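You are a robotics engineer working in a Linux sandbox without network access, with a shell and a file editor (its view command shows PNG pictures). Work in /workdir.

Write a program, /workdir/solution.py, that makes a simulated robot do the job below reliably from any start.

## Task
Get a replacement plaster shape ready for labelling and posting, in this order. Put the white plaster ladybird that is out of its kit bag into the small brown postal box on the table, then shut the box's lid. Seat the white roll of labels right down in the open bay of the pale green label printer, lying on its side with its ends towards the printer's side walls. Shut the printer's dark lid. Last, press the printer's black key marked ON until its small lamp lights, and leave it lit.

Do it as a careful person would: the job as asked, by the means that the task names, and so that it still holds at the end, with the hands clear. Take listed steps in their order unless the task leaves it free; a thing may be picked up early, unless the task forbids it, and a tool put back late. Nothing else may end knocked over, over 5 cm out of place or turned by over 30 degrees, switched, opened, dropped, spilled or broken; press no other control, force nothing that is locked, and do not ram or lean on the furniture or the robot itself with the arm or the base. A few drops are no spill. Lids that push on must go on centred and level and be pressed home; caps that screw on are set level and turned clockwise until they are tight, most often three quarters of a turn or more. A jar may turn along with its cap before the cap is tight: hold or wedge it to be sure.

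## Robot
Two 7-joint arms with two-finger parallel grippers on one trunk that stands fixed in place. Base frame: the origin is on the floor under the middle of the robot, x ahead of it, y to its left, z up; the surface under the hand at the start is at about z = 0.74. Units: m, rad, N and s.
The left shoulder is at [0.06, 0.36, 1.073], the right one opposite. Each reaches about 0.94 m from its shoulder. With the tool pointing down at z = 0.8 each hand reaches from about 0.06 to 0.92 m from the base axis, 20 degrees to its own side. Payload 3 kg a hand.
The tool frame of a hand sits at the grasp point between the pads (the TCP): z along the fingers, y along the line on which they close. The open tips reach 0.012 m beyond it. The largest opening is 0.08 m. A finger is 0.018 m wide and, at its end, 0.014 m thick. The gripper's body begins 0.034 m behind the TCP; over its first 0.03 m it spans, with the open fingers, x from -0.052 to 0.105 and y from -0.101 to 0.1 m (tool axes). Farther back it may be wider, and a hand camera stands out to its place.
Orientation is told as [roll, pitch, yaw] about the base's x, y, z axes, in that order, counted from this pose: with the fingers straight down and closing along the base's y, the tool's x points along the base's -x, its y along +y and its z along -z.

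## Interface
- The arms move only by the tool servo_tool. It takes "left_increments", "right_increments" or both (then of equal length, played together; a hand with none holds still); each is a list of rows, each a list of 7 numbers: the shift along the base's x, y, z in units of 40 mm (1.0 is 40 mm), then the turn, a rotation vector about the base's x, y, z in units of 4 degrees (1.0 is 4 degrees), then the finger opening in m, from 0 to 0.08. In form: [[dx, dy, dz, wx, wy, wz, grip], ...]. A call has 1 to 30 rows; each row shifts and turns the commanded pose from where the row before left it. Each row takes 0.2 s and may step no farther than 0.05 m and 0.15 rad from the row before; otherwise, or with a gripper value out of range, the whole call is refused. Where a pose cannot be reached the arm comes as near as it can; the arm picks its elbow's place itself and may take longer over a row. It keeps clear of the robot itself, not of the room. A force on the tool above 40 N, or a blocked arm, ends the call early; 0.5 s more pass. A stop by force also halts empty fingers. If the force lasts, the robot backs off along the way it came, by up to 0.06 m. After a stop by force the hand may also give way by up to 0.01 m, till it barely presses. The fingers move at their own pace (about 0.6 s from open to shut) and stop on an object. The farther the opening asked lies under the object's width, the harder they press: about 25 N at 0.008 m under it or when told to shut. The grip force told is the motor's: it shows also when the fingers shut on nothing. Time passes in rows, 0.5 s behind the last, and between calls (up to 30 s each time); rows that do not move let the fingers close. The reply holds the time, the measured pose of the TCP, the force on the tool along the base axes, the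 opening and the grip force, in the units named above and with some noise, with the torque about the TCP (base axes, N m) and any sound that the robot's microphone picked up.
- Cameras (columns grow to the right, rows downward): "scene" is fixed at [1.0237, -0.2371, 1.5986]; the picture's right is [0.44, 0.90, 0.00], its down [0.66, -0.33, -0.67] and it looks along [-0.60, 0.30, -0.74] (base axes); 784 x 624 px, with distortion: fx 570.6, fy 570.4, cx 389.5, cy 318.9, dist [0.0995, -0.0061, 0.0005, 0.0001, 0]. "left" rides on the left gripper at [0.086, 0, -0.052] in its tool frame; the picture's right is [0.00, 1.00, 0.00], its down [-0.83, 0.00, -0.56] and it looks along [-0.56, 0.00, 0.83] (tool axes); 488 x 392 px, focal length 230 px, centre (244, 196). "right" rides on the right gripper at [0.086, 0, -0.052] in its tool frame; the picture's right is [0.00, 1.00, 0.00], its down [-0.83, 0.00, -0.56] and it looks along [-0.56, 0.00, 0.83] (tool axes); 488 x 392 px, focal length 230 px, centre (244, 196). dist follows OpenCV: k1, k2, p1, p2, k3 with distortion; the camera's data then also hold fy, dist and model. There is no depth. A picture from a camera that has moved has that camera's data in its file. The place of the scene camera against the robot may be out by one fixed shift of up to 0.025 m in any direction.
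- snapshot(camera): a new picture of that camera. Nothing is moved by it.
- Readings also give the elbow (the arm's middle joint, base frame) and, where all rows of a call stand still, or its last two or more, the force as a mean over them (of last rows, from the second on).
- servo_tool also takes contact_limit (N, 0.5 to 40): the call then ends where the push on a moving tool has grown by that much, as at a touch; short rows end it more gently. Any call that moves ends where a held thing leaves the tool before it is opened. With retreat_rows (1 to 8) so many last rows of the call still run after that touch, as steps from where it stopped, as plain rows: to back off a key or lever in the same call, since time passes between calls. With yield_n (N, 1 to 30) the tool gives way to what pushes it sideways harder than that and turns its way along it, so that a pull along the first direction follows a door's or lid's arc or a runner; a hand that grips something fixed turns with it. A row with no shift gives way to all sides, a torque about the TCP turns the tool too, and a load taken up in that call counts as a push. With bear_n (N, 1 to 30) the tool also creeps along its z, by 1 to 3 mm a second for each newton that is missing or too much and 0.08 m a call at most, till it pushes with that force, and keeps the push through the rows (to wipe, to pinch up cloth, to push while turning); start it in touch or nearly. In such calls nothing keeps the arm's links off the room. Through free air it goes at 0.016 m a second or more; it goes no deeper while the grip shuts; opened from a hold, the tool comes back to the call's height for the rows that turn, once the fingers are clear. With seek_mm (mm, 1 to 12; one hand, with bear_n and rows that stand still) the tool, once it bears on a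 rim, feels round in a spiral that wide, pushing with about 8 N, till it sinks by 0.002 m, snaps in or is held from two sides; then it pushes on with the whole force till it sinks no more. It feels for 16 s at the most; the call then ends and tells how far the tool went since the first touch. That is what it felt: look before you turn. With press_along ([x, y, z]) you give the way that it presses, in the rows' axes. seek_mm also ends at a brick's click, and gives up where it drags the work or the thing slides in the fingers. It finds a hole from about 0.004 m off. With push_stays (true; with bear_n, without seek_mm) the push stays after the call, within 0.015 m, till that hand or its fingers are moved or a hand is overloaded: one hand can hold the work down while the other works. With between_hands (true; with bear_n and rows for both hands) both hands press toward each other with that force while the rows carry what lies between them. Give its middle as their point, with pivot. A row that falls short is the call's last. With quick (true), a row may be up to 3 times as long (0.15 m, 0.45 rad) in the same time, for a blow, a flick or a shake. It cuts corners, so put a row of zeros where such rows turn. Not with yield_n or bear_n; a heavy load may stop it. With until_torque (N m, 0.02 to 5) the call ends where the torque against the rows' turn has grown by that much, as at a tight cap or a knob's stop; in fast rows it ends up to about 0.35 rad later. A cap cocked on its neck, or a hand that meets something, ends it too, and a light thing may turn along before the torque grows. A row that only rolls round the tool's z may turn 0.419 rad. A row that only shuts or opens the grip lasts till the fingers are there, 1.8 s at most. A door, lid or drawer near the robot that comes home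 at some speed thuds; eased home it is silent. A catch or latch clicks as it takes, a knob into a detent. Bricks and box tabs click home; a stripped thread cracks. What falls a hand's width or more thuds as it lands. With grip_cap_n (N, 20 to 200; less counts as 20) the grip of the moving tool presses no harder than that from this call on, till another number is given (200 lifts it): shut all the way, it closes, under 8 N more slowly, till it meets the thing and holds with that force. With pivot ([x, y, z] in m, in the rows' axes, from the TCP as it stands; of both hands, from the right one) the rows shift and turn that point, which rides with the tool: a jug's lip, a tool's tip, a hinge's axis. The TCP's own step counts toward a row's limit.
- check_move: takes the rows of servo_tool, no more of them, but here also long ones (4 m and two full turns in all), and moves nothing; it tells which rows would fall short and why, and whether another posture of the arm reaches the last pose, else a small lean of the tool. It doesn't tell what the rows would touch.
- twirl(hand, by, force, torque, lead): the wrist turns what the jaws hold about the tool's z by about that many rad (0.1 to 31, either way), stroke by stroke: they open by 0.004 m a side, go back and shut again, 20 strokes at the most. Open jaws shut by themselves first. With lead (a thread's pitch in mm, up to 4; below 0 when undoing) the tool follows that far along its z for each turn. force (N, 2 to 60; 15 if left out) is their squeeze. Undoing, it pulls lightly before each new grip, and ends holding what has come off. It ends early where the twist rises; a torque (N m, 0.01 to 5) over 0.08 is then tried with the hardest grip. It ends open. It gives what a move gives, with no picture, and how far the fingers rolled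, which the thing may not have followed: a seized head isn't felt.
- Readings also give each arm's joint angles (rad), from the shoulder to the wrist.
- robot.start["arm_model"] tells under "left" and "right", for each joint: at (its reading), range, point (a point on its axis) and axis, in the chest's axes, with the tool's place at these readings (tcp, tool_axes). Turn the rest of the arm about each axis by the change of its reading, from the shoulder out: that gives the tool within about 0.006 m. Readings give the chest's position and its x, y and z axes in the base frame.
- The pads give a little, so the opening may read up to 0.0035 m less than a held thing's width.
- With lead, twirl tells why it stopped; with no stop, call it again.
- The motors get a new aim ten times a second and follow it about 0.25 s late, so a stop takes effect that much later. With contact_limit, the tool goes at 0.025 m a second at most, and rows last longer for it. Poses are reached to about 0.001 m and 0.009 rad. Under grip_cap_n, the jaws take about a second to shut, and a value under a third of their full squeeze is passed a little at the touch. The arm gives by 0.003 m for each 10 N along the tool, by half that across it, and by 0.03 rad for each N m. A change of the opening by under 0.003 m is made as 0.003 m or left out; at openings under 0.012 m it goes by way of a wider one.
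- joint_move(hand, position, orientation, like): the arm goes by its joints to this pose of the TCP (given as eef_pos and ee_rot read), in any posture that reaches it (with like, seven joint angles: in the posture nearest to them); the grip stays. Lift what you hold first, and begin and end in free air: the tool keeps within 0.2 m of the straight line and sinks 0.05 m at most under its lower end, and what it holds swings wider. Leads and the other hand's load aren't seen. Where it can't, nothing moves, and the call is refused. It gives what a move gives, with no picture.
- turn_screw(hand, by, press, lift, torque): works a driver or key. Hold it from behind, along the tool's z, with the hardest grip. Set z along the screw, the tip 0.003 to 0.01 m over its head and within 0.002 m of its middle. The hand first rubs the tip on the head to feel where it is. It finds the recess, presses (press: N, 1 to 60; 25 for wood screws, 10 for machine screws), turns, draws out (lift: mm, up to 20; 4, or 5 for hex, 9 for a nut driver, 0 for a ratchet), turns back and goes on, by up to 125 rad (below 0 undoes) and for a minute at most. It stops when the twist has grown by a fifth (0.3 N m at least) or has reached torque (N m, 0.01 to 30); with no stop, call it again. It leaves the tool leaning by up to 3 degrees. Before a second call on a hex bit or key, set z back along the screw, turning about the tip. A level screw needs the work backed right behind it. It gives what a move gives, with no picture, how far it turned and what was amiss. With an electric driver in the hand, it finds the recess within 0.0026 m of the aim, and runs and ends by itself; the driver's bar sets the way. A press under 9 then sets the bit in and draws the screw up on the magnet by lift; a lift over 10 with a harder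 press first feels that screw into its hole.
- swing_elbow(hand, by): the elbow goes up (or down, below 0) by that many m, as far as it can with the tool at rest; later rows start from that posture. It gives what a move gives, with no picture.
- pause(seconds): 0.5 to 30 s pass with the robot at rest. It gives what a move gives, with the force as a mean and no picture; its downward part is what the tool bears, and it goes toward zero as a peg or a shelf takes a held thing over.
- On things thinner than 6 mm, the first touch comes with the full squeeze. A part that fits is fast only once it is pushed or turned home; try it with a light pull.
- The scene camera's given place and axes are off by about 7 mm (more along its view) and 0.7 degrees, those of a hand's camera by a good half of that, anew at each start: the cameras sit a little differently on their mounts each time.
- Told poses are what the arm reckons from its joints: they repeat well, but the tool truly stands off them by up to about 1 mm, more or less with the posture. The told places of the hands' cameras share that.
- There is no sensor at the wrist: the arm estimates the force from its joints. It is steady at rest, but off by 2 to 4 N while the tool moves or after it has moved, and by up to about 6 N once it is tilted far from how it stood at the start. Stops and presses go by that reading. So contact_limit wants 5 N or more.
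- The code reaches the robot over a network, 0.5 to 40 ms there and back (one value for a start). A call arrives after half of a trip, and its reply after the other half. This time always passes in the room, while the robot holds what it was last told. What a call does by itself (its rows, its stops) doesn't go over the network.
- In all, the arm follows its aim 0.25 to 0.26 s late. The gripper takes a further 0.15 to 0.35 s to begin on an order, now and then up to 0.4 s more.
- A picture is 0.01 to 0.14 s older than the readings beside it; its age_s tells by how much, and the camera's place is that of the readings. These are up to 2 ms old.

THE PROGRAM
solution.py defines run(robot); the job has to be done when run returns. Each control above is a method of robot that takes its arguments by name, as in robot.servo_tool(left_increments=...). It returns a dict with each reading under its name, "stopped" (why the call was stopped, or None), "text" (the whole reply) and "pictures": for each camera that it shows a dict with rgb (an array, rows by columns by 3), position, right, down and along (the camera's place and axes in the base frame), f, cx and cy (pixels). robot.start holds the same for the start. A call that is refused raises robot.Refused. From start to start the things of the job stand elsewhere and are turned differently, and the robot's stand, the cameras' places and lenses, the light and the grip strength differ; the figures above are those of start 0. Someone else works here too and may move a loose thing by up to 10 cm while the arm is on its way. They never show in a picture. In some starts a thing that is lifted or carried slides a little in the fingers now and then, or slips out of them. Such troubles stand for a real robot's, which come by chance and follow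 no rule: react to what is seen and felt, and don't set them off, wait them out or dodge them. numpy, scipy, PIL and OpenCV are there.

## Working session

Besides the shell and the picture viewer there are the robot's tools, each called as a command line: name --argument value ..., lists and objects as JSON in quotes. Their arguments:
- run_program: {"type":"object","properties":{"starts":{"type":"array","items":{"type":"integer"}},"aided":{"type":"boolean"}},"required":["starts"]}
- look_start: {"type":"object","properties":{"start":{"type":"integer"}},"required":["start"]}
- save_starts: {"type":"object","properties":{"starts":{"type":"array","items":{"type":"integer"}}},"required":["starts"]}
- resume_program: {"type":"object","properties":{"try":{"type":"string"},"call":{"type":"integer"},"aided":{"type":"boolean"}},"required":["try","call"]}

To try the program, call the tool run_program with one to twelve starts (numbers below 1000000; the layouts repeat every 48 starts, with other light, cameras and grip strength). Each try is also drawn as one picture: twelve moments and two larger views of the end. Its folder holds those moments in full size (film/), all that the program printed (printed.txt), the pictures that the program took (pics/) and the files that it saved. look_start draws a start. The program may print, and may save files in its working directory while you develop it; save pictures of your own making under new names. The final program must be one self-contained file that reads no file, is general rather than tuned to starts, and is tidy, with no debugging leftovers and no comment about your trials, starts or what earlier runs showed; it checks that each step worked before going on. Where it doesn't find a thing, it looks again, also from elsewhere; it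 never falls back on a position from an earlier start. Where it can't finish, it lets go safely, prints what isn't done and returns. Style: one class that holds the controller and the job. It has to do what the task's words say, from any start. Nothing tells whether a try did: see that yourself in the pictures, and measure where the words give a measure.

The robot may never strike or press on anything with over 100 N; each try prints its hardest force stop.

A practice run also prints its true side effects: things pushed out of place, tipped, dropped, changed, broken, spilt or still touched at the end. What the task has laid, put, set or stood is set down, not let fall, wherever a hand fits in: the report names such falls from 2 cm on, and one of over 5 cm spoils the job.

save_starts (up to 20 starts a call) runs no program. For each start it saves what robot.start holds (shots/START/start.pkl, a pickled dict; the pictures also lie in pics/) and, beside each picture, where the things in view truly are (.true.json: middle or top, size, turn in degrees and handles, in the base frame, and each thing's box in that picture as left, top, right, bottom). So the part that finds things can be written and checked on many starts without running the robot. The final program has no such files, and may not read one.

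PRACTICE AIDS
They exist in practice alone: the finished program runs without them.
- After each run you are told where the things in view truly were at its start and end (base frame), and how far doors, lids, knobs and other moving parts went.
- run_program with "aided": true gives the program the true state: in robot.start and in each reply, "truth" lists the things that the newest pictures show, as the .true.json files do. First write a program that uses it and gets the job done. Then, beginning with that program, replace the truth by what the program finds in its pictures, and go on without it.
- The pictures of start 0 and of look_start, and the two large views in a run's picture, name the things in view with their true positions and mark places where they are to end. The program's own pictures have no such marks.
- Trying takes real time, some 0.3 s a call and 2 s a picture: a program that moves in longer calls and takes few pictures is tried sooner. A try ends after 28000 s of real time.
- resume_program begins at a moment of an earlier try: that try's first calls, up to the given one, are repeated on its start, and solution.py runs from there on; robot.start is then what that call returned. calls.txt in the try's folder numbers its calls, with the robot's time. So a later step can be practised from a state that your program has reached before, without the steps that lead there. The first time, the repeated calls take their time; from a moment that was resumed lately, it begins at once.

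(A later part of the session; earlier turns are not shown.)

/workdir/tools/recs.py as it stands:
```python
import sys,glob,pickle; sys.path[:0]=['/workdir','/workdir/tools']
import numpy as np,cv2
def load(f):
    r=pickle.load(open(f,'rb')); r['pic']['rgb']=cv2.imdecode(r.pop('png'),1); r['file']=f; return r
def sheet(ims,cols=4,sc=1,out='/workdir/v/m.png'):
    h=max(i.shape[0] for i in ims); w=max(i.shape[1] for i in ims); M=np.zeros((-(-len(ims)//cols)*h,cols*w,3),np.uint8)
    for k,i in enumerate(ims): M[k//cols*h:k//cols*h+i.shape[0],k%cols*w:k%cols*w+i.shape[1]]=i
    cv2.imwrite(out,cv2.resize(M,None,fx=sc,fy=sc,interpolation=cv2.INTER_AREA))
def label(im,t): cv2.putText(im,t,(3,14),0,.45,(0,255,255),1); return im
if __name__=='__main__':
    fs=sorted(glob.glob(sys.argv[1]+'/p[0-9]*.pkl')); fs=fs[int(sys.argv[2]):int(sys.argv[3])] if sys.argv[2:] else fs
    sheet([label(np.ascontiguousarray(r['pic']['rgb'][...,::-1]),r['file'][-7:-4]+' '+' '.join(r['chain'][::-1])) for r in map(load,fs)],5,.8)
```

run_program --starts '[82,48,49,50,51,52,53,55,56,61,63,71]' --aided true

```text
start 82: the program ran to its end; ended at 223 s after 108 calls; force stops 0; side effects: none; picture: runs/019_start82/film.png
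truly, at the start (base frame, m): plaster ladybird middle [0.679, 0.066, 0.746], turned 109.0 degrees; postal box top [0.463, -0.153, 0.743], turned -103.0 degrees; postal box lid middle [0.575, -0.18, 0.845], turned to 130.0 degrees (shut 0.0, open 130.0); label roll middle [0.906, 0.071, 0.764], turned -67.0 degrees; printer lid middle [0.869, -0.046, 0.848], turned to 110.0 degrees (shut 0.0, open 110.0); printer power key middle [0.773, 0.011, 0.81], slid to -0.0 (shut 0.0, open 0.002); postal box middle [0.463, -0.153, 0.762], turned -103.0 degrees; printer print key middle [0.757, -0.047, 0.81], slid to -0.0 (shut 0.0, open 0.002); label printer middle [0.778, -0.022, 0.775], turned -105.0 degrees
truly, at the end (base frame, m): postal box top [0.462, -0.153, 0.743], turned -104.0 degrees; postal box lid middle [0.454, -0.151, 0.785], turned to -0.0 degrees (shut 0.0, open 130.0); label roll middle [0.812, -0.032, 0.776], turned -107.0 degrees; printer lid middle [0.817, -0.036, 0.813], turned to -0.0 degrees (shut 0.0, open 110.0); printer power key middle [0.772, 0.008, 0.81], slid to -0.0 (shut 0.0, open 0.002)
truly, parts that move: postal box lid turns from 0 (shut) to 130 (open) degrees: 130 at the start, -0 to 130 on the way, -0 at the end; printer lid turns from 0 (shut) to 110 (open) degrees: 110 at the start, -0 to 110 on the way, -0 at the end; printer power key slides from 0 (shut) to 2 (open) mm: -0 at the start, -0 to 1.3 on the way, -0 at the end; printer print key slides from 0 (shut) to 2 (open) mm: -0 at the start, -0 to -0 on the way, -0 at the end; blue paint lid turns from 0 (shut) to 150 (open) degrees: -0 at the start, -0 to -0 on the way, -0 at the end; pink paint lid turns from 0 (shut) to 150 (open) degrees: -0 at the start, -0 to -0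 on the way, -0 at the end; crimson paint lid turns from 0 (shut) to 150 (open) degrees: -0 at the start, -0 to -0 on the way, -0 at the end; self-seal flap turns from 0 (shut) to 165 (open) degrees: 0 at the start, 0 to 0 on the way, 0 at the end
  move_roll [0.905 0.072 1.979]

start 48: the program ran to its end; ended at 209 s after 100 calls; force stops 0; side effects: none; picture: runs/019_start48/film.png
truly, at the start (base frame, m): plaster ladybird middle [0.482, 0.02, 0.746], turned -158.0 degrees; postal box top [0.516, -0.162, 0.743], turned -174.0 degrees; postal box lid middle [0.527, -0.277, 0.845], turned to 130.0 degrees (shut 0.0, open 130.0); label roll middle [0.745, 0.343, 0.764], turned 60.0 degrees; label roll bay top [0.557, 0.231, 0.752], turned 76.0 degrees; printer lid middle [0.506, 0.244, 0.848], turned to 110.0 degrees (shut 0.0, open 110.0); printer power key middle [0.603, 0.188, 0.81], slid to -0.0 (shut 0.0, open 0.002); printer print key middle [0.618, 0.247, 0.81], slid to -0.0 (shut 0.0, open 0.002); label printer middle [0.597, 0.221, 0.775], turned 76.0 degrees; crimson and blue paint strip middle [0.631, 0.464, 0.766], turned -93.0 degrees; large dotted plaster heart middle [0.663, 0.459, 0.765], turned -89.0 degrees; postal box middle [0.516, -0.162, 0.762], turned -174.0 degrees; lips painting kit middle [0.664, 0.472, 0.767], turned -87.0 degrees; plaster sweetheart plaque middle [0.615, 0.457, 0.747], turned -89.0 degrees; sweetheart painting kit middle [0.615, 0.469, 0.749], turned -93.0 degrees; self-seal flap middle [0.563, 0.467, 0.749], turned to 0.0 degrees (shut 0.0, open 165.0)
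truly, at the end (base frame, m): postal box top [0.516, -0.162, 0.743], turned -175.0 degrees; postal box lid middle [0.516, -0.153, 0.785], turned to -0.0 degrees (shut 0.0, open 130.0); printer lid middle [0.556, 0.231, 0.813], turned to -0.0 degrees (shut 0.0, open 110.0); printer power key middle [0.603, 0.188, 0.81], slid to -0.0 (shut 0.0, open 0.002); magenta and lilac paint strip middle [0.501, 0.554, 0.766], turned -93.0 degrees; red and pink paint strip middle [0.477, 0.468, 0.748], turned -97.0 degrees; ring painting kit middle [0.509, 0.47, 0.749], turned -92.0 degrees; frame painting kit middle [0.534, 0.556, 0.767], turned -91.0 degrees; pink and yellow paint strip middle [0.46, 0.557, 0.748], turned -89.0 degrees; plaster heart frame middle [0.534, 0.556, 0.765], turned -89.0 degrees; plaster heart ring middle [0.511, 0.463, 0.747], turned -89.0 degrees; cloud painting kit middle [0.49, 0.561, 0.749], turned -88.0 degrees; plaster button cloud middle [0.485, 0.555, 0.746], turned -89.0 degrees; mini paint brush middle [0.511, 0.51, 0.743], turned 176.0 degrees; ornate plaster heart middle [0.534, 0.488, 0.747], turned -89.0 degrees; mini paint brush middle [0.536, 0.591, 0.761], turned -178.0 degrees
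truly, parts that move: postal box lid turns from 0 (shut) to 130 (open) degrees: 130 at the start, -0 to 130 on the way, -0 at the end; printer lid turns from 0 (shut) to 110 (open) degrees: 110 at the start, -0 to 110 on the way, -0 at the end; printer power key slides from 0 (shut) to 2 (open) mm: -0 at the start, -0 to 1.2 on the way, -0 at the end; printer print key slides from 0 (shut) to 2 (open) mm: -0 at the start, -0 to -0 on the way, -0 at the end; self-seal flap turns from 0 (shut) to 165 (open) degrees: 0 at the start, 0 to 0 on the way, 0 at the end; lilac paint lid turns from 0 (shut) to 150 (open) degrees: -0 at the start, -0 to -0 on the way, -0 at the end; red paint lid turns from 0 (shut) to 150 (open) degrees: -0 at the start, -0 to -0 on the way, -0 at the end; magenta paint lid turns from 0 (shut) to 150 (open) degrees: -0 at the start, -0 to -0 on the way, -0 at the end
  lid p5 printer 110.0000 -> 106.0000
  STOP t126 ['travel', 'carry'] stopped in row 4 (left hand): the held thing left the tool; the commanded pose is now the measured one [ 0.745  0.344  0.869 -0.518 -0.001 -0.002]
  travel short t126 ['carry', 'set_into'] left [ 0.564  0.23   0.883 -3.393  0.035  0.135] [ 0.181  0.114 -0.014  2.875 -0.036 -0.137] [-0.012, 0.653, 0.042, 1.658, -0.033, 0.831, -0.475]
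The roll slipped out of the fingers.

start 49: the program ran to its end; ended at 192 s after 91 calls; force stops 0; side effects: none; picture: runs/019_start49/film.png
truly, at the start (base frame, m): plaster ladybird middle [0.778, 0.22, 0.746], turned -106.0 degrees; postal box top [0.448, -0.073, 0.743], turned -3.0 degrees; postal box lid middle [0.454, 0.042, 0.845], turned to 130.0 degrees (shut 0.0, open 130.0); label roll middle [0.782, 0.076, 0.764], turned 44.0 degrees; label roll bay top [0.616, 0.024, 0.752], turned 76.0 degrees; printer lid middle [0.565, 0.037, 0.848], turned to 110.0 degrees (shut 0.0, open 110.0); printer power key middle [0.662, -0.019, 0.81], slid to -0.0 (shut 0.0, open 0.002); printer print key middle [0.676, 0.039, 0.81], slid to -0.0 (shut 0.0, open 0.002); pink paint lid middle [0.794, 0.407, 0.756], turned to -0.0 degrees (shut 0.0, open 150.0); label printer middle [0.656, 0.014, 0.775], turned 76.0 degrees; red and pink paint strip middle [0.809, 0.418, 0.748], turned -142.0 degrees; plaster heart ring middle [0.83, 0.391, 0.747], turned -134.0 degrees; red paint lid middle [0.823, 0.43, 0.756], turned to -0.0 degrees (shut 0.0, open 150.0); postal box middle [0.448, -0.073, 0.762], turned -3.0 degrees; ring painting kit middle [0.834, 0.397, 0.749], turned -137.0 degrees; ink pad lid middle [0.797, -0.486, 0.755], turned to -0.0 degrees (shut 0.0, open 165.0)
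truly, at the end (base frame, m): postal box lid middle [0.448, -0.083, 0.785], turned to -0.0 degrees (shut 0.0, open 130.0); label roll middle [0.613, 0.025, 0.776], turned -104.0 degrees; printer lid middle [0.616, 0.024, 0.813], turned to -0.0 degrees (shut 0.0, open 110.0); printer power key middle [0.662, -0.019, 0.81], slid to -0.0 (shut 0.0, open 0.002)
truly, parts that move: postal box lid turns from 0 (shut) to 130 (open) degrees: 130 at the start, -0 to 130 on the way, -0 at the end; printer lid turns from 0 (shut) to 110 (open) degrees: 110 at the start, -0 to 110 on the way, -0 at the end; printer power key slides from 0 (shut) to 2 (open) mm: -0 at the start, -0 to 1.2 on the way, -0 at the end; printer print key slides from 0 (shut) to 2 (open) mm: -0 at the start, -0 to -0 on the way, -0 at the end; pink paint lid turns from 0 (shut) to 150 (open) degrees: -0 at the start, -0 to -0 on the way, -0 at the end; red paint lid turns from 0 (shut) to 150 (open) degrees: -0 at the start, -0 to -0 on the way, -0 at the end; ink pad lid turns from 0 (shut) to 165 (open) degrees: -0 at the start, -0 to -0 on the way, -0 at the end; blue paint lid turns from 0 (shut) to 150 (open) degrees: -0 at the start, -0 to -0 on the way, -0 at the end
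  STOP t58 ['close_on', 'pick'] stopped in row 7 (left hand): the force on the tool changed by as much as was asked; the commanded pose now li [ 0.782  0.22   0.752 -0.351 -0.001  0.003]

start 50: the program ran to its end; ended at 193 s after 93 calls; force stops 0; side effects: none; picture: runs/019_start50/film.png
truly, at the start (base frame, m): plaster ladybird middle [0.652, -0.05, 0.746], turned 172.0 degrees; postal box top [0.458, -0.16, 0.743], turned -145.0 degrees; postal box lid middle [0.525, -0.254, 0.845], turned to 130.0 degrees (shut 0.0, open 130.0); label roll middle [0.856, 0.156, 0.764], turned -138.0 degrees; label roll bay top [0.834, -0.022, 0.752], turned -108.0 degrees; printer lid middle [0.884, -0.038, 0.848], turned to 110.0 degrees (shut 0.0, open 110.0); printer power key middle [0.791, 0.024, 0.81], slid to -0.0 (shut 0.0, open 0.002); postal box middle [0.458, -0.16, 0.762], turned -145.0 degrees; printer print key middle [0.773, -0.033, 0.81], slid to -0.0 (shut 0.0, open 0.002); label printer middle [0.795, -0.009, 0.775], turned -108.0 degrees
truly, at the end (base frame, m): postal box top [0.456, -0.157, 0.743], turned -145.0 degrees; postal box lid middle [0.452, -0.15, 0.785], turned to -0.0 degrees (shut 0.0, open 130.0); label roll middle [0.829, -0.023, 0.776], turned -109.0 degrees; label roll bay top [0.832, -0.024, 0.752], turned -109.0 degrees; printer lid middle [0.833, -0.024, 0.813], turned to -0.0 degrees (shut 0.0, open 110.0); printer power key middle [0.79, 0.023, 0.81], slid to -0.0 (shut 0.0, open 0.002)
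truly, parts that move: postal box lid turns from 0 (shut) to 130 (open) degrees: 130 at the start, -0 to 130 on the way, -0 at the end; printer lid turns from 0 (shut) to 110 (open) degrees: 110 at the start, -0 to 110 on the way, -0 at the end; printer power key slides from 0 (shut) to 2 (open) mm: -0 at the start, -0 to 1.2 on the way, -0 at the end; printer print key slides from 0 (shut) to 2 (open) mm: -0 at the start, -0 to -0 on the way, -0 at the end; blue paint lid turns from 0 (shut) to 150 (open) degrees: -0 at the start, -0 to -0 on the way, -0 at the end; peach paint lid turns from 0 (shut) to 150 (open) degrees: -0 at the start, -0 to -0 on the way, -0 at the end; self-seal flap turns from 0 (shut) to 165 (open) degrees: 0 at the start, 0 to 0 on the way, 0 at the end; kitchen scale tare button slides from 0 (shut) to 2 (open) mm: -0 at the start, -0 to -0 on the way, -0 at the end

start 51: the program ran to its end; ended at 204 s after 96 calls; force stops 0; side effects: none; picture: runs/019_start51/film.png
truly, at the start (base frame, m): plaster ladybird middle [0.795, 0.202, 0.746], turned -102.0 degrees; postal box top [0.473, -0.163, 0.743], turned 80.0 degrees; postal box lid middle [0.36, -0.142, 0.845], turned to 130.0 degrees (shut 0.0, open 130.0); label roll middle [0.827, -0.011, 0.764], turned 175.0 degrees; label roll bay top [0.605, 0.075, 0.752], turned 106.0 degrees; printer lid middle [0.554, 0.06, 0.848], turned to 110.0 degrees (shut 0.0, open 110.0); printer power key middle [0.666, 0.061, 0.81], slid to -0.0 (shut 0.0, open 0.002); printer print key middle [0.649, 0.118, 0.81], slid to -0.0 (shut 0.0, open 0.002); postal box middle [0.473, -0.163, 0.762], turned 80.0 degrees; label printer middle [0.644, 0.086, 0.775],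 turned 106.0 degrees; plaster heart ring middle [0.866, 0.355, 0.747], turned -134.0 degrees; red and pink paint strip middle [0.844, 0.383, 0.748], turned -142.0 degrees
truly, at the end (base frame, m): postal box top [0.474, -0.166, 0.743], turned 80.0 degrees; postal box lid middle [0.482, -0.167, 0.785], turned to -0.0 degrees (shut 0.0, open 130.0); label roll middle [0.608, 0.076, 0.776], turned 105.0 degrees; printer lid middle [0.604, 0.075, 0.813], turned to -0.0 degrees (shut 0.0, open 110.0); printer power key middle [0.666, 0.061, 0.81], slid to -0.0 (shut 0.0, open 0.002)
truly, parts that move: postal box lid turns from 0 (shut) to 130 (open) degrees: 130 at the start, -0 to 130 on the way, -0 at the end; printer lid turns from 0 (shut) to 110 (open) degrees: 110 at the start, -0 to 110 on the way, -0 at the end; printer power key slides from 0 (shut) to 2 (open) mm: -0 at the start, -0 to 1.3 on the way, -0 at the end; printer print key slides from 0 (shut) to 2 (open) mm: -0 at the start, -0 to -0 on the way, -0 at the end; blue paint lid turns from 0 (shut) to 150 (open) degrees: -0 at the start, -0 to -0 on the way, -0 at the end; crimson paint lid turns from 0 (shut) to 150 (open) degrees: -0 at the start, -0 to -0 on the way, -0 at the end; self-seal flap turns from 0 (shut) to 165 (open) degrees: 0 at the start, 0 to 0 on the way, 0 at the end; pink paint lid turns from 0 (shut) to 150 (open) degrees: -0 at the start, -0 to -0 on the way, -0 at the end

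start 52: the program ran to its end; ended at 194 s after 97 calls; force stops 0; side effects: none; picture: runs/019_start52/film.png
truly, at the start (base frame, m): plaster ladybird middle [0.497, 0.03, 0.746], turned -176.0 degrees; postal box top [0.4, -0.088, 0.743], turned -132.0 degrees; postal box lid middle [0.486, -0.165, 0.845], turned to 130.0 degrees (shut 0.0, open 130.0); label roll middle [0.735, 0.157, 0.764], turned 152.0 degrees; label roll bay top [0.622, -0.027, 0.752], turned 150.0 degrees; printer lid middle [0.596, -0.072, 0.848], turned to 110.0 degrees (shut 0.0, open 110.0); printer power key middle [0.675, 0.006, 0.81], slid to -0.0 (shut 0.0, open 0.002); printer print key middle [0.623, 0.036, 0.81], slid to -0.0 (shut 0.0, open 0.002); postal box middle [0.4, -0.088, 0.762], turned -132.0 degrees; label printer middle [0.642, 0.009, 0.775], turned 150.0 degrees
truly, at the end (base frame, m): postal box lid middle [0.392, -0.08, 0.785], turned to -0.0 degrees (shut 0.0, open 130.0); printer lid middle [0.622, -0.027, 0.813], turned to -0.0 degrees (shut 0.0, open 110.0); printer power key middle [0.675, 0.006, 0.81], slid to -0.0 (shut 0.0, open 0.002)
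truly, parts that move: postal box lid turns from 0 (shut) to 130 (open) degrees: 130 at the start, -0 to 130 on the way, -0 at the end; printer lid turns from 0 (shut) to 110 (open) degrees: 110 at the start, -0 to 110 on the way, -0 at the end; printer power key slides from 0 (shut) to 2 (open) mm: -0 at the start, -0 to 1.2 on the way, -0 at the end; printer print key slides from 0 (shut) to 2 (open) mm: -0 at the start, -0 to -0 on the way, -0 at the end; kitchen scale tare button slides from 0 (shut) to 2 (open) mm: -0 at the start, -0 to -0 on the way, -0 at the end; blue paint lid turns from 0 (shut) to 150 (open) degrees: -0 at the start, -0 to -0 on the way, -0 at the end; peach paint lid turns from 0 (shut) to 150 (open) degrees: -0 at the start, -0 to -0 on the way, -0 at the end; ink pad lid turns from 0 (shut) to 165 (open) degrees: -0 at the start, -0 to -0 on the way, -0 at the end

start 53: the program ran to its end; ended at 205 s after 109 calls; force stops 0; side effects: none; picture: runs/019_start53/film.png
truly, at the start (base frame, m): plaster ladybird middle [0.757, 0.123, 0.746], turned -171.0 degrees; postal box top [0.417, -0.113, 0.743], turned -59.0 degrees; postal box lid middle [0.516, -0.054, 0.845], turned to 130.0 degrees (shut 0.0, open 130.0); label roll middle [0.855, 0.186, 0.764], turned -17.0 degrees; printer lid middle [0.66, -0.006, 0.848], turned to 110.0 degrees (shut 0.0, open 110.0); printer power key middle [0.616, 0.097, 0.81], slid to -0.0 (shut 0.0, open 0.002); postal box middle [0.417, -0.113, 0.762], turned -59.0 degrees; printer print key middle [0.569, 0.059, 0.81], slid to -0.0 (shut 0.0, open 0.002); label printer middle [0.601, 0.067, 0.775], turned -141.0 degrees
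truly, at the end (base frame, m): postal box top [0.417, -0.114, 0.743], turned -59.0 degrees; postal box lid middle [0.41, -0.118, 0.785], turned to -0.0 degrees (shut 0.0, open 130.0); printer lid middle [0.628, 0.034, 0.813], turned to -0.0 degrees (shut 0.0, open 110.0); printer power key middle [0.617, 0.096, 0.81], slid to -0.0 (shut 0.0, open 0.002)
truly, parts that move: postal box lid turns from 0 (shut) to 130 (open) degrees: 130 at the start, -0 to 130 on the way, -0 at the end; printer lid turns from 0 (shut) to 110 (open) degrees: 110 at the start, -0 to 110 on the way, -0 at the end; printer power key slides from 0 (shut) to 2 (open) mm: -0 at the start, -0 to 1.2 on the way, -0 at the end; printer print key slides from 0 (shut) to 2 (open) mm: -0 at the start, -0 to -0 on the way, -0 at the end; blue paint lid turns from 0 (shut) to 150 (open) degrees: -0 at the start, -0 to -0 on the way, -0 at the end; peach paint lid turns from 0 (shut) to 150 (open) degrees: -0 at the start, -0 to -0 on the way, -0 at the end; self-seal flap turns from 0 (shut) to 165 (open) degrees: 0 at the start, 0 to 0 on the way, 0 at the end; crimson paint lid turns from 0 (shut) to 150 (open) degrees: -0 at the start, -0 to -0 on the way, -0 at the end
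  move_roll [0.856 0.186 2.836]
  find p17 t121 roll watch/recheck/pick 0.54 [0.797 0.214 2.603] err 13.0 moved 66
  find p18 t123 roll watch/recheck/pick 0.84 [0.787 0.221 2.602] err 0.9 moved 12

start 55: the program ran to its end; ended at 210 s after 100 calls; force stops 0; side effects: none; picture: runs/019_start55/film.png
truly, at the start (base frame, m): plaster ladybird middle [0.747, 0.207, 0.746], turned -19.0 degrees; postal box top [0.517, 0.049, 0.743], turned 81.0 degrees; postal box lid middle [0.403, 0.067, 0.845], turned to 130.0 degrees (shut 0.0, open 130.0); label roll middle [0.759, 0.083, 0.764], turned 43.0 degrees; label roll bay top [0.761, -0.142, 0.752], turned 96.0 degrees; printer lid middle [0.708, -0.147, 0.848], turned to 110.0 degrees (shut 0.0, open 110.0); printer power key middle [0.818, -0.166, 0.81], slid to -0.0 (shut 0.0, open 0.002); postal box middle [0.517, 0.049, 0.762], turned 81.0 degrees; printer print key middle [0.813, -0.107, 0.81], slid to -0.0 (shut 0.0, open 0.002); label printer middle [0.802, -0.138, 0.775], turned 96.0 degrees
truly, at the end (base frame, m): postal box lid middle [0.526, 0.047, 0.785], turned to -0.0 degrees (shut 0.0, open 130.0); label roll middle [0.761, -0.133, 0.776], turned -79.0 degrees; label roll bay top [0.761, -0.142, 0.752], turned 96.0 degrees; printer lid middle [0.761, -0.142, 0.813], turned to -0.0 degrees (shut 0.0, open 110.0); printer power key middle [0.819, -0.166, 0.81], slid to -0.0 (shut 0.0, open 0.002)
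truly, parts that move: postal box lid turns from 0 (shut) to 130 (open) degrees: 130 at the start, -0 to 130 on the way, -0 at the end; printer lid turns from 0 (shut) to 110 (open) degrees: 110 at the start, -0 to 110 on the way, -0 at the end; printer power key slides from 0 (shut) to 2 (open) mm: -0 at the start, -0 to 1.3 on the way, -0 at the end; printer print key slides from 0 (shut) to 2 (open) mm: -0 at the start, -0 to -0 on the way, -0 at the end; pink paint lid turns from 0 (shut) to 150 (open) degrees: -0 at the start, -0 to -0 on the way, -0 at the end; kitchen scale tare button slides from 0 (shut) to 2 (open) mm: -0 at the start, -0 to -0 on the way, -0 at the end; blue paint lid turns from 0 (shut) to 150 (open) degrees: -0 at the start, -0 to -0 on the way, -0 at the end; crimson paint lid turns from 0 (shut) to 150 (open) degrees: -0 at the start, -0 to -0 on the way, -0 at the end
  move_roll [0.76  0.082 0.735]
  STOP t134 ['travel', 'carry'] stopped in row 10 (left hand): the held thing left the tool; the commanded pose is now the measured one [ 0.698 -0.018  0.816 -0.831 -0.003  0.003]
  travel short t134 ['carry', 'lay_down'] left [ 0.699 -0.018  0.804 -0.832 -0.005  0.005] [-0.    -0.001  0.013  0.001  0.003 -0.002] [0.244, 0.977, 0.407, 1.304, -0.414, 0.944, -0.099]
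The roll slipped out of the fingers.
  STOP t166 ['travel', 'carry'] stopped in row 29 (right hand): the held thing left the tool; the commanded pose is now the measured one [ 0.764 -0.14   0.882  3.241 -0.005  0.066]
  travel short t166 ['carry', 'set_into'] right [ 0.765 -0.142  0.883  3.241 -0.007  0.069] [-0.001  0.001 -0.001  0.     0.002 -0.004] [-0.178, 1.005, 0.747, 1.232, -0.642, 1.21, -2.655]
The roll slipped out of the fingers.
  find p23 t171 roll watch/inspect/load_roll 0.92 [ 0.761 -0.134  1.754] err 1.0 moved 42

start 56: the program ran to its end; ended at 192 s after 92 calls; force stops 1, the hardest at 40 N; side effects: none; picture: runs/019_start56/film.png
truly, at the start (base frame, m): plaster ladybird middle [0.872, 0.177, 0.746], turned 145.0 degrees; postal box top [0.448, -0.108, 0.743], turned 14.0 degrees; postal box lid middle [0.421, 0.004, 0.845], turned to 130.0 degrees (shut 0.0, open 130.0); label roll middle [0.91, 0.113, 0.764], turned 79.0 degrees; label roll bay top [0.767, 0.016, 0.752], turned -147.0 degrees; printer lid middle [0.796, -0.029, 0.848], turned to 110.0 degrees (shut 0.0, open 110.0); printer power key middle [0.763, 0.078, 0.81], slid to -0.0 (shut 0.0, open 0.002); postal box middle [0.448, -0.108, 0.762], turned 14.0 degrees; printer print key middle [0.712, 0.046, 0.81], slid to -0.0 (shut 0.0, open 0.002); label printer middle [0.745, 0.051, 0.775], turned -147.0 degrees; pink paint lid middle [0.794, 0.408, 0.756], turned to -0.0 degrees (shut 0.0, open 150.0); plaster heart ring middle [0.83, 0.391, 0.747], turned -134.0 degrees; blue paint lid middle [0.902, 0.295, 0.774], turned to -0.0 degrees (shut 0.0, open 150.0); peach paint lid middle [0.872, 0.331, 0.756], turned to -0.0 degrees (shut 0.0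, open 150.0); red and pink paint strip middle [0.809, 0.418, 0.748], turned -142.0 degrees; ring painting kit middle [0.834, 0.397, 0.749], turned -137.0 degrees
truly, at the end (base frame, m): postal box top [0.448, -0.109, 0.743], turned 14.0 degrees; postal box lid middle [0.45, -0.117, 0.785], turned to -0.0 degrees (shut 0.0, open 130.0); printer lid middle [0.768, 0.015, 0.813], turned to -0.0 degrees (shut 0.0, open 110.0); printer power key middle [0.764, 0.078, 0.81], slid to -0.0 (shut 0.0, open 0.002)
truly, parts that move: postal box lid turns from 0 (shut) to 130 (open) degrees: 130 at the start, -0 to 130 on the way, -0 at the end; printer lid turns from 0 (shut) to 110 (open) degrees: 110 at the start, -0 to 110 on the way, -0 at the end; printer power key slides from 0 (shut) to 2 (open) mm: -0 at the start, -0 to 1.2 on the way, -0 at the end; printer print key slides from 0 (shut) to 2 (open) mm: -0 at the start, -0 to -0 on the way, -0 at the end; pink paint lid turns from 0 (shut) to 150 (open) degrees: -0 at the start, -0 to -0 on the way, -0 at the end; blue paint lid turns from 0 (shut) to 150 (open) degrees: -0 at the start, -0 to -0 on the way, -0 at the end; peach paint lid turns from 0 (shut) to 150 (open) degrees: -0 at the start, -0 to -0 on the way, -0 at the end; crimson paint lid turns from 0 (shut) to 150 (open) degrees: -0 at the start, -0 to -0 on the way, -0 at the end
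  STOP t54 ['close_on', 'pick'] stopped in row 7 (left hand): the force on the tool passed its limit at 40 N (the readings are from after the  [ 0.875  0.176  0.755 -0.172 -0.037 -0.243]

start 61: the program ran to its end; ended at 187 s after 91 calls; force stops 0; side effects: none; picture: runs/019_start61/film.png
truly, at the start (base frame, m): plaster ladybird middle [0.644, 0.112, 0.746], turned 96.0 degrees; postal box top [0.48, 0.047, 0.743], turned 115.0 degrees; postal box lid middle [0.375, -0.001, 0.845], turned to 130.0 degrees (shut 0.0, open 130.0); label roll middle [0.658, 0.194, 0.764], turned -36.0 degrees; label roll bay top [0.676, -0.014, 0.752], turned -6.0 degrees; printer lid middle [0.681, 0.038, 0.848], turned to 110.0 degrees (shut 0.0, open 110.0); printer power key middle [0.641, -0.066, 0.81], slid to -0.0 (shut 0.0, open 0.002); printer print key middle [0.701, -0.072, 0.81], slid to -0.0 (shut 0.0, open 0.002); label printer middle [0.672, -0.055, 0.775], turned -6.0 degrees; postal box middle [0.48, 0.047, 0.762], turned 115.0 degrees
truly, at the end (base frame, m): postal box lid middle [0.492, 0.052, 0.785], turned to -0.0 degrees (shut 0.0, open 130.0); printer lid middle [0.677, -0.014, 0.813], turned to -0.0 degrees (shut 0.0, open 110.0); printer power key middle [0.642, -0.066, 0.81], slid to -0.0 (shut 0.0, open 0.002)
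truly, parts that move: postal box lid turns from 0 (shut) to 130 (open) degrees: 130 at the start, -0 to 130 on the way, -0 at the end; printer lid turns from 0 (shut) to 110 (open) degrees: 110 at the start, -0 to 110 on the way, -0 at the end; printer power key slides from 0 (shut) to 2 (open) mm: -0 at the start, -0 to 1.2 on the way, -0 at the end; printer print key slides from 0 (shut) to 2 (open) mm: -0 at the start, -0 to -0 on the way, -0 at the end; blue paint lid turns from 0 (shut) to 150 (open) degrees: -0 at the start, -0 to -0 on the way, -0 at the end; kitchen scale tare button slides from 0 (shut) to 2 (open) mm: -0 at the start, -0 to -0 on the way, -0 at the end; peach paint lid turns from 0 (shut) to 150 (open) degrees: -0 at the start, -0 to -0 on the way, -0 at the end; pink paint lid turns from 0 (shut) to 150 (open) degrees: -0 at the start, -0 to -0 on the way, -0 at the end
  find p19 t135 printer watch/recheck/set_into None  err 0.0 moved 0

start 63: the program ran to its end; ended at 181 s after 92 calls; force stops 0; side effects: none; picture: runs/019_start63/film.png
truly, at the start (base frame, m): plaster ladybird middle [0.585, 0.242, 0.746], turned -140.0 degrees; postal box top [0.397, -0.1, 0.743], turned -129.0 degrees; postal box lid middle [0.486, -0.172, 0.845], turned to 130.0 degrees (shut 0.0, open 130.0); label roll middle [0.74, 0.086, 0.764], turned 83.0 degrees; label roll bay top [0.487, 0.073, 0.752], turned 97.0 degrees; printer lid middle [0.435, 0.067, 0.848], turned to 110.0 degrees (shut 0.0, open 110.0); printer power key middle [0.545, 0.05, 0.81], slid to -0.0 (shut 0.0, open 0.002); printer print key middle [0.538, 0.11, 0.81], slid to -0.0 (shut 0.0, open 0.002); red and pink paint strip middle [0.774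, 0.454, 0.748], turned -142.0 degrees; plaster heart ring middle [0.795, 0.426, 0.747], turned -134.0 degrees; ring painting kit middle [0.799, 0.432, 0.749], turned -137.0 degrees; ornate plaster heart middle [0.828, 0.427, 0.747], turned -134.0 degrees; label printer middle [0.528, 0.078, 0.775], turned 97.0 degrees; red and peach paint strip middle [0.851, 0.377, 0.748], turned -142.0 degrees; crimson and blue paint strip middle [0.88, 0.342, 0.766], turned -138.0 degrees; mini paint brush middle [0.828, 0.459, 0.743], turned 131.0 degrees
truly, at the end (base frame, m): postal box top [0.396, -0.099, 0.743], turned -129.0 degrees; postal box lid middle [0.39, -0.094, 0.785], turned to -0.0 degrees (shut 0.0, open 130.0); label roll middle [0.483, 0.073, 0.776], turned -83.0 degrees; printer lid middle [0.487, 0.073, 0.813], turned to -0.0 degrees (shut 0.0, open 110.0); printer power key middle [0.546, 0.05, 0.81], slid to -0.0 (shut 0.0, open 0.002)
truly, parts that move: postal box lid turns from 0 (shut) to 130 (open) degrees: 130 at the start, -0 to 130 on the way, -0 at the end; printer lid turns from 0 (shut) to 110 (open) degrees: 110 at the start, -0 to 110 on the way, -0 at the end; printer power key slides from 0 (shut) to 2 (open) mm: -0 at the start, -0 to 1.2 on the way, -0 at the end; printer print key slides from 0 (shut) to 2 (open) mm: -0 at the start, -0 to -0 on the way, -0 at the end; self-seal flap turns from 0 (shut) to 165 (open) degrees: 0 at the start, 0 to 0 on the way, 0 at the end; pink paint lid turns from 0 (shut) to 150 (open) degrees: -0 at the start, -0 to -0 on the way, -0 at the end; ink pad lid turns from 0 (shut) to 165 (open) degrees: -0 at the start, -0 to -0 on the way, -0 at the end

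start 71: the program ran to its end; ended at 235 s after 118 calls; force stops 0; side effects: none; picture: runs/019_start71/film.png
truly, at the start (base frame, m): plaster ladybird middle [0.895, 0.203, 0.746], turned -165.0 degrees; postal box top [0.54, -0.189, 0.743], turned -141.0 degrees; postal box lid middle [0.612, -0.278, 0.845], turned to 130.0 degrees (shut 0.0, open 130.0); label roll middle [0.804, 0.235, 0.764], turned -44.0 degrees; label roll bay top [0.682, -0.008, 0.752], turned 147.0 degrees; printer lid middle [0.654, -0.052, 0.848], turned to 110.0 degrees (shut 0.0, open 110.0); printer power key middle [0.737, 0.022, 0.81], slid to -0.0 (shut 0.0, open 0.002); postal box middle [0.54, -0.189, 0.762], turned -141.0 degrees; printer print key middle [0.687, 0.054, 0.81], slid to -0.0 (shut 0.0, open 0.002); label printer middle [0.705, 0.027, 0.775], turned 147.0 degrees
truly, at the end (base frame, m): postal box top [0.538, -0.187, 0.743], turned -141.0 degrees; postal box lid middle [0.533, -0.18, 0.785], turned to -0.0 degrees (shut 0.0, open 130.0); label roll middle [0.681, -0.011, 0.776], turned 147.0 degrees; printer lid middle [0.682, -0.009, 0.813], turned to -0.0 degrees (shut 0.0, open 110.0); printer power key middle [0.737, 0.021, 0.81], slid to -0.0 (shut 0.0, open 0.002)
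truly, parts that move: postal box lid turns from 0 (shut) to 130 (open) degrees: 130 at the start, -0 to 130 on the way, -0 at the end; printer lid turns from 0 (shut) to 110 (open) degrees: 110 at the start, -0 to 110 on the way, -0 at the end; printer power key slides from 0 (shut) to 2 (open) mm: -0 at the start, -0 to 1.2 on the way, -0 at the end; printer print key slides from 0 (shut) to 2 (open) mm: -0 at the start, -0 to -0 on the way, -0 at the end; ink pad lid turns from 0 (shut) to 165 (open) degrees: -0 at the start, -0 to -0 on the way, -0 at the end; pink paint lid turns from 0 (shut) to 150 (open) degrees: -0 at the start, -0 to -0 on the way, -0 at the end; self-seal flap turns from 0 (shut) to 165 (open) degrees: 0 at the start, 0 to 0 on the way, 0 at the end; crimson paint lid turns from 0 (shut) to 150 (open) degrees: -0 at the start, -0 to -0 on the way, -0 at the end
  survey again 0.1200 ['search', 'find_things']
  survey again -0.1000 ['search', 'find_things']
```

```bash
cd /workdir; head -30 runs/019_start71/log.txt | cut -c1-130; tail -22 runs/019_start55/log.txt | cut -c1-150;  python tools/recs.py runs/019_start71 0 15
```

```text
.find p0 t15 printer search/find_things 0.58 [ 0.675 -0.009  2.586] err 6.7 moved 0
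.find p1 t15 printer search/find_things 0.90 [ 0.68  -0.008  2.569] err 2.0 moved 0
.find p2 t15 printer search/find_things 0.88 [ 0.68  -0.008  2.572] err 2.0 moved 0
.find p3 t15 printer search/find_things 0.90 [ 0.682 -0.008  2.573] err 0.5 moved 0
.find p0 t15 box search/find_things 0.91 [ 0.533 -0.187  3.84 ] err 7.0 moved 0
.find p1 t15 box search/find_things 0.86 [ 0.538 -0.191  3.835] err 2.8 moved 0
.find p2 t15 box search/find_things 0.79 [ 0.536 -0.189  3.829] err 3.8 moved 0
.find p3 t15 box search/find_things 0.77 [ 0.538 -0.186  3.818] err 3.3 moved 0
.find p0 t15 roll search/find_things 0.76 [ 0.746 -0.439  0.676] err 679.4 moved 0
.find p1 t15 roll search/find_things 0.89 [0.8   0.237 2.361] err 4.8 moved 0
.find p2 t15 roll search/find_things 0.72 [0.803 0.233 2.384] err 2.7 moved 0
.find p3 t15 roll search/find_things 0.98 [0.804 0.233 2.374] err 1.9 moved 0
.find p0 t15 ladybird search/find_things None  err 0.0 moved 0
.find p1 t15 ladybird search/find_things None  err 0.0 moved 0
.find p2 t15 ladybird search/find_things None  err 0.0 moved 0
.find p3 t15 ladybird search/find_things 0.65 [ 0.894  0.201 -0.   ] err 2.3 moved 0
  survey again 0.1200 ['search', 'find_things']
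.find p4 t58 ladybird search/find_things None  err 0.0 moved 0
.find p5 t58 ladybird search/find_things None  err 0.0 moved 0
.find p6 t58 ladybird search/find_things 0.53 [0.894 0.2   0.   ] err 2.8 moved 0
.find p7 t58 ladybird search/find_things 0.75 [0.895 0.2   0.   ] err 2.8 moved 0
  survey again -0.1000 ['search', 'find_things']
.find p8 t80 ladybird search/find_things None  err 0.0 moved 0
.find p9 t80 ladybird search/find_things 0.75 [ 0.892  0.207 -0.   ] err 4.7 moved 0
.find p10 t80 ladybird search/find_things None  err 0.0 moved 0
.find p11 t80 ladybird search/find_things None  err 0.0 moved 0
.find p12 t84 box watch/inspect/find_things 1.14 [ 0.538 -0.189  3.823] err 2.0 moved 5
.find p13 t85 box watch/inspect/find_things 1.17 [ 0.539 -0.192  3.826] err 2.8 moved 3
.find p14 t88 printer watch/inspect/find_things 1.13 [ 0.682 -0.009  2.578] err 1.4 moved 2
.find p15 t90 roll watch/inspect/find_things 1.05 [0.804 0.235 2.377] err 0.4 moved 2
  STOP t134 ['travel', 'carry'] stopped in row 10 (left hand): the held thing left the tool; the commanded pose is now the measured one [ 0.698 -0.018
  travel short t134 ['carry', 'lay_down'] left [ 0.699 -0.018  0.804 -0.832 -0.005  0.005] [-0.    -0.001  0.013  0.001  0.003 -0.002] [0.244, 0.977, 
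The roll slipped out of the fingers.
.find p19 t135 roll watch/inspect/load_roll 1.24 [ 0.701 -0.014  0.725] err 1.6 moved 5
.find p20 t136 roll watch/inspect/load_roll 1.23 [ 0.701 -0.014  0.724] err 1.6 moved 0
.find p21 t144 roll watch/recheck/pick 1.20 [ 0.699 -0.013  0.724] err 0.6 moved 2
.find p22 t149 roll close_on/pick/load_roll 1.11 [ 0.699 -0.013  0.727] err 1.3 moved 1
  STOP t166 ['travel', 'carry'] stopped in row 29 (right hand): the held thing left the tool; the commanded pose is now the measured one [ 0.764 -0.14
  travel short t166 ['carry', 'set_into'] right [ 0.765 -0.142  0.883  3.241 -0.007  0.069] [-0.001  0.001 -0.001  0.     0.002 -0.004] [-0.178, 1.005
The roll slipped out of the fingers.
  find p23 t171 roll watch/inspect/load_roll 0.92 [ 0.761 -0.134  1.754] err 1.0 moved 42
.find p24 t172 roll watch/inspect/load_roll 1.14 [ 0.761 -0.134  1.756] err 0.8 moved 1
Done: seat the roll in the printer
.find p25 t173 printer watch/inspect/shut_lid 1.11 [ 0.76  -0.143  1.676] err 1.4 moved 1
.find p26 t176 printer shut_lid None  err 0.0 moved 0
touch lid printer 0.0005 click
.find p27 t191 printer watch/inspect/shut_lid 1.16 [ 0.761 -0.142  1.657] err 0.9 moved 2
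Done: shut the printer
.find p28 t195 printer watch/recheck/switch_on 0.99 [ 0.762 -0.143  1.681] err 1.7 moved 2
touch key -0.0012 clickclick
.find p29 t207 printer watch/inspect/switch_on 1.19 [ 0.761 -0.142  1.655] err 0.9 moved 2
Done: switch the printer on
```

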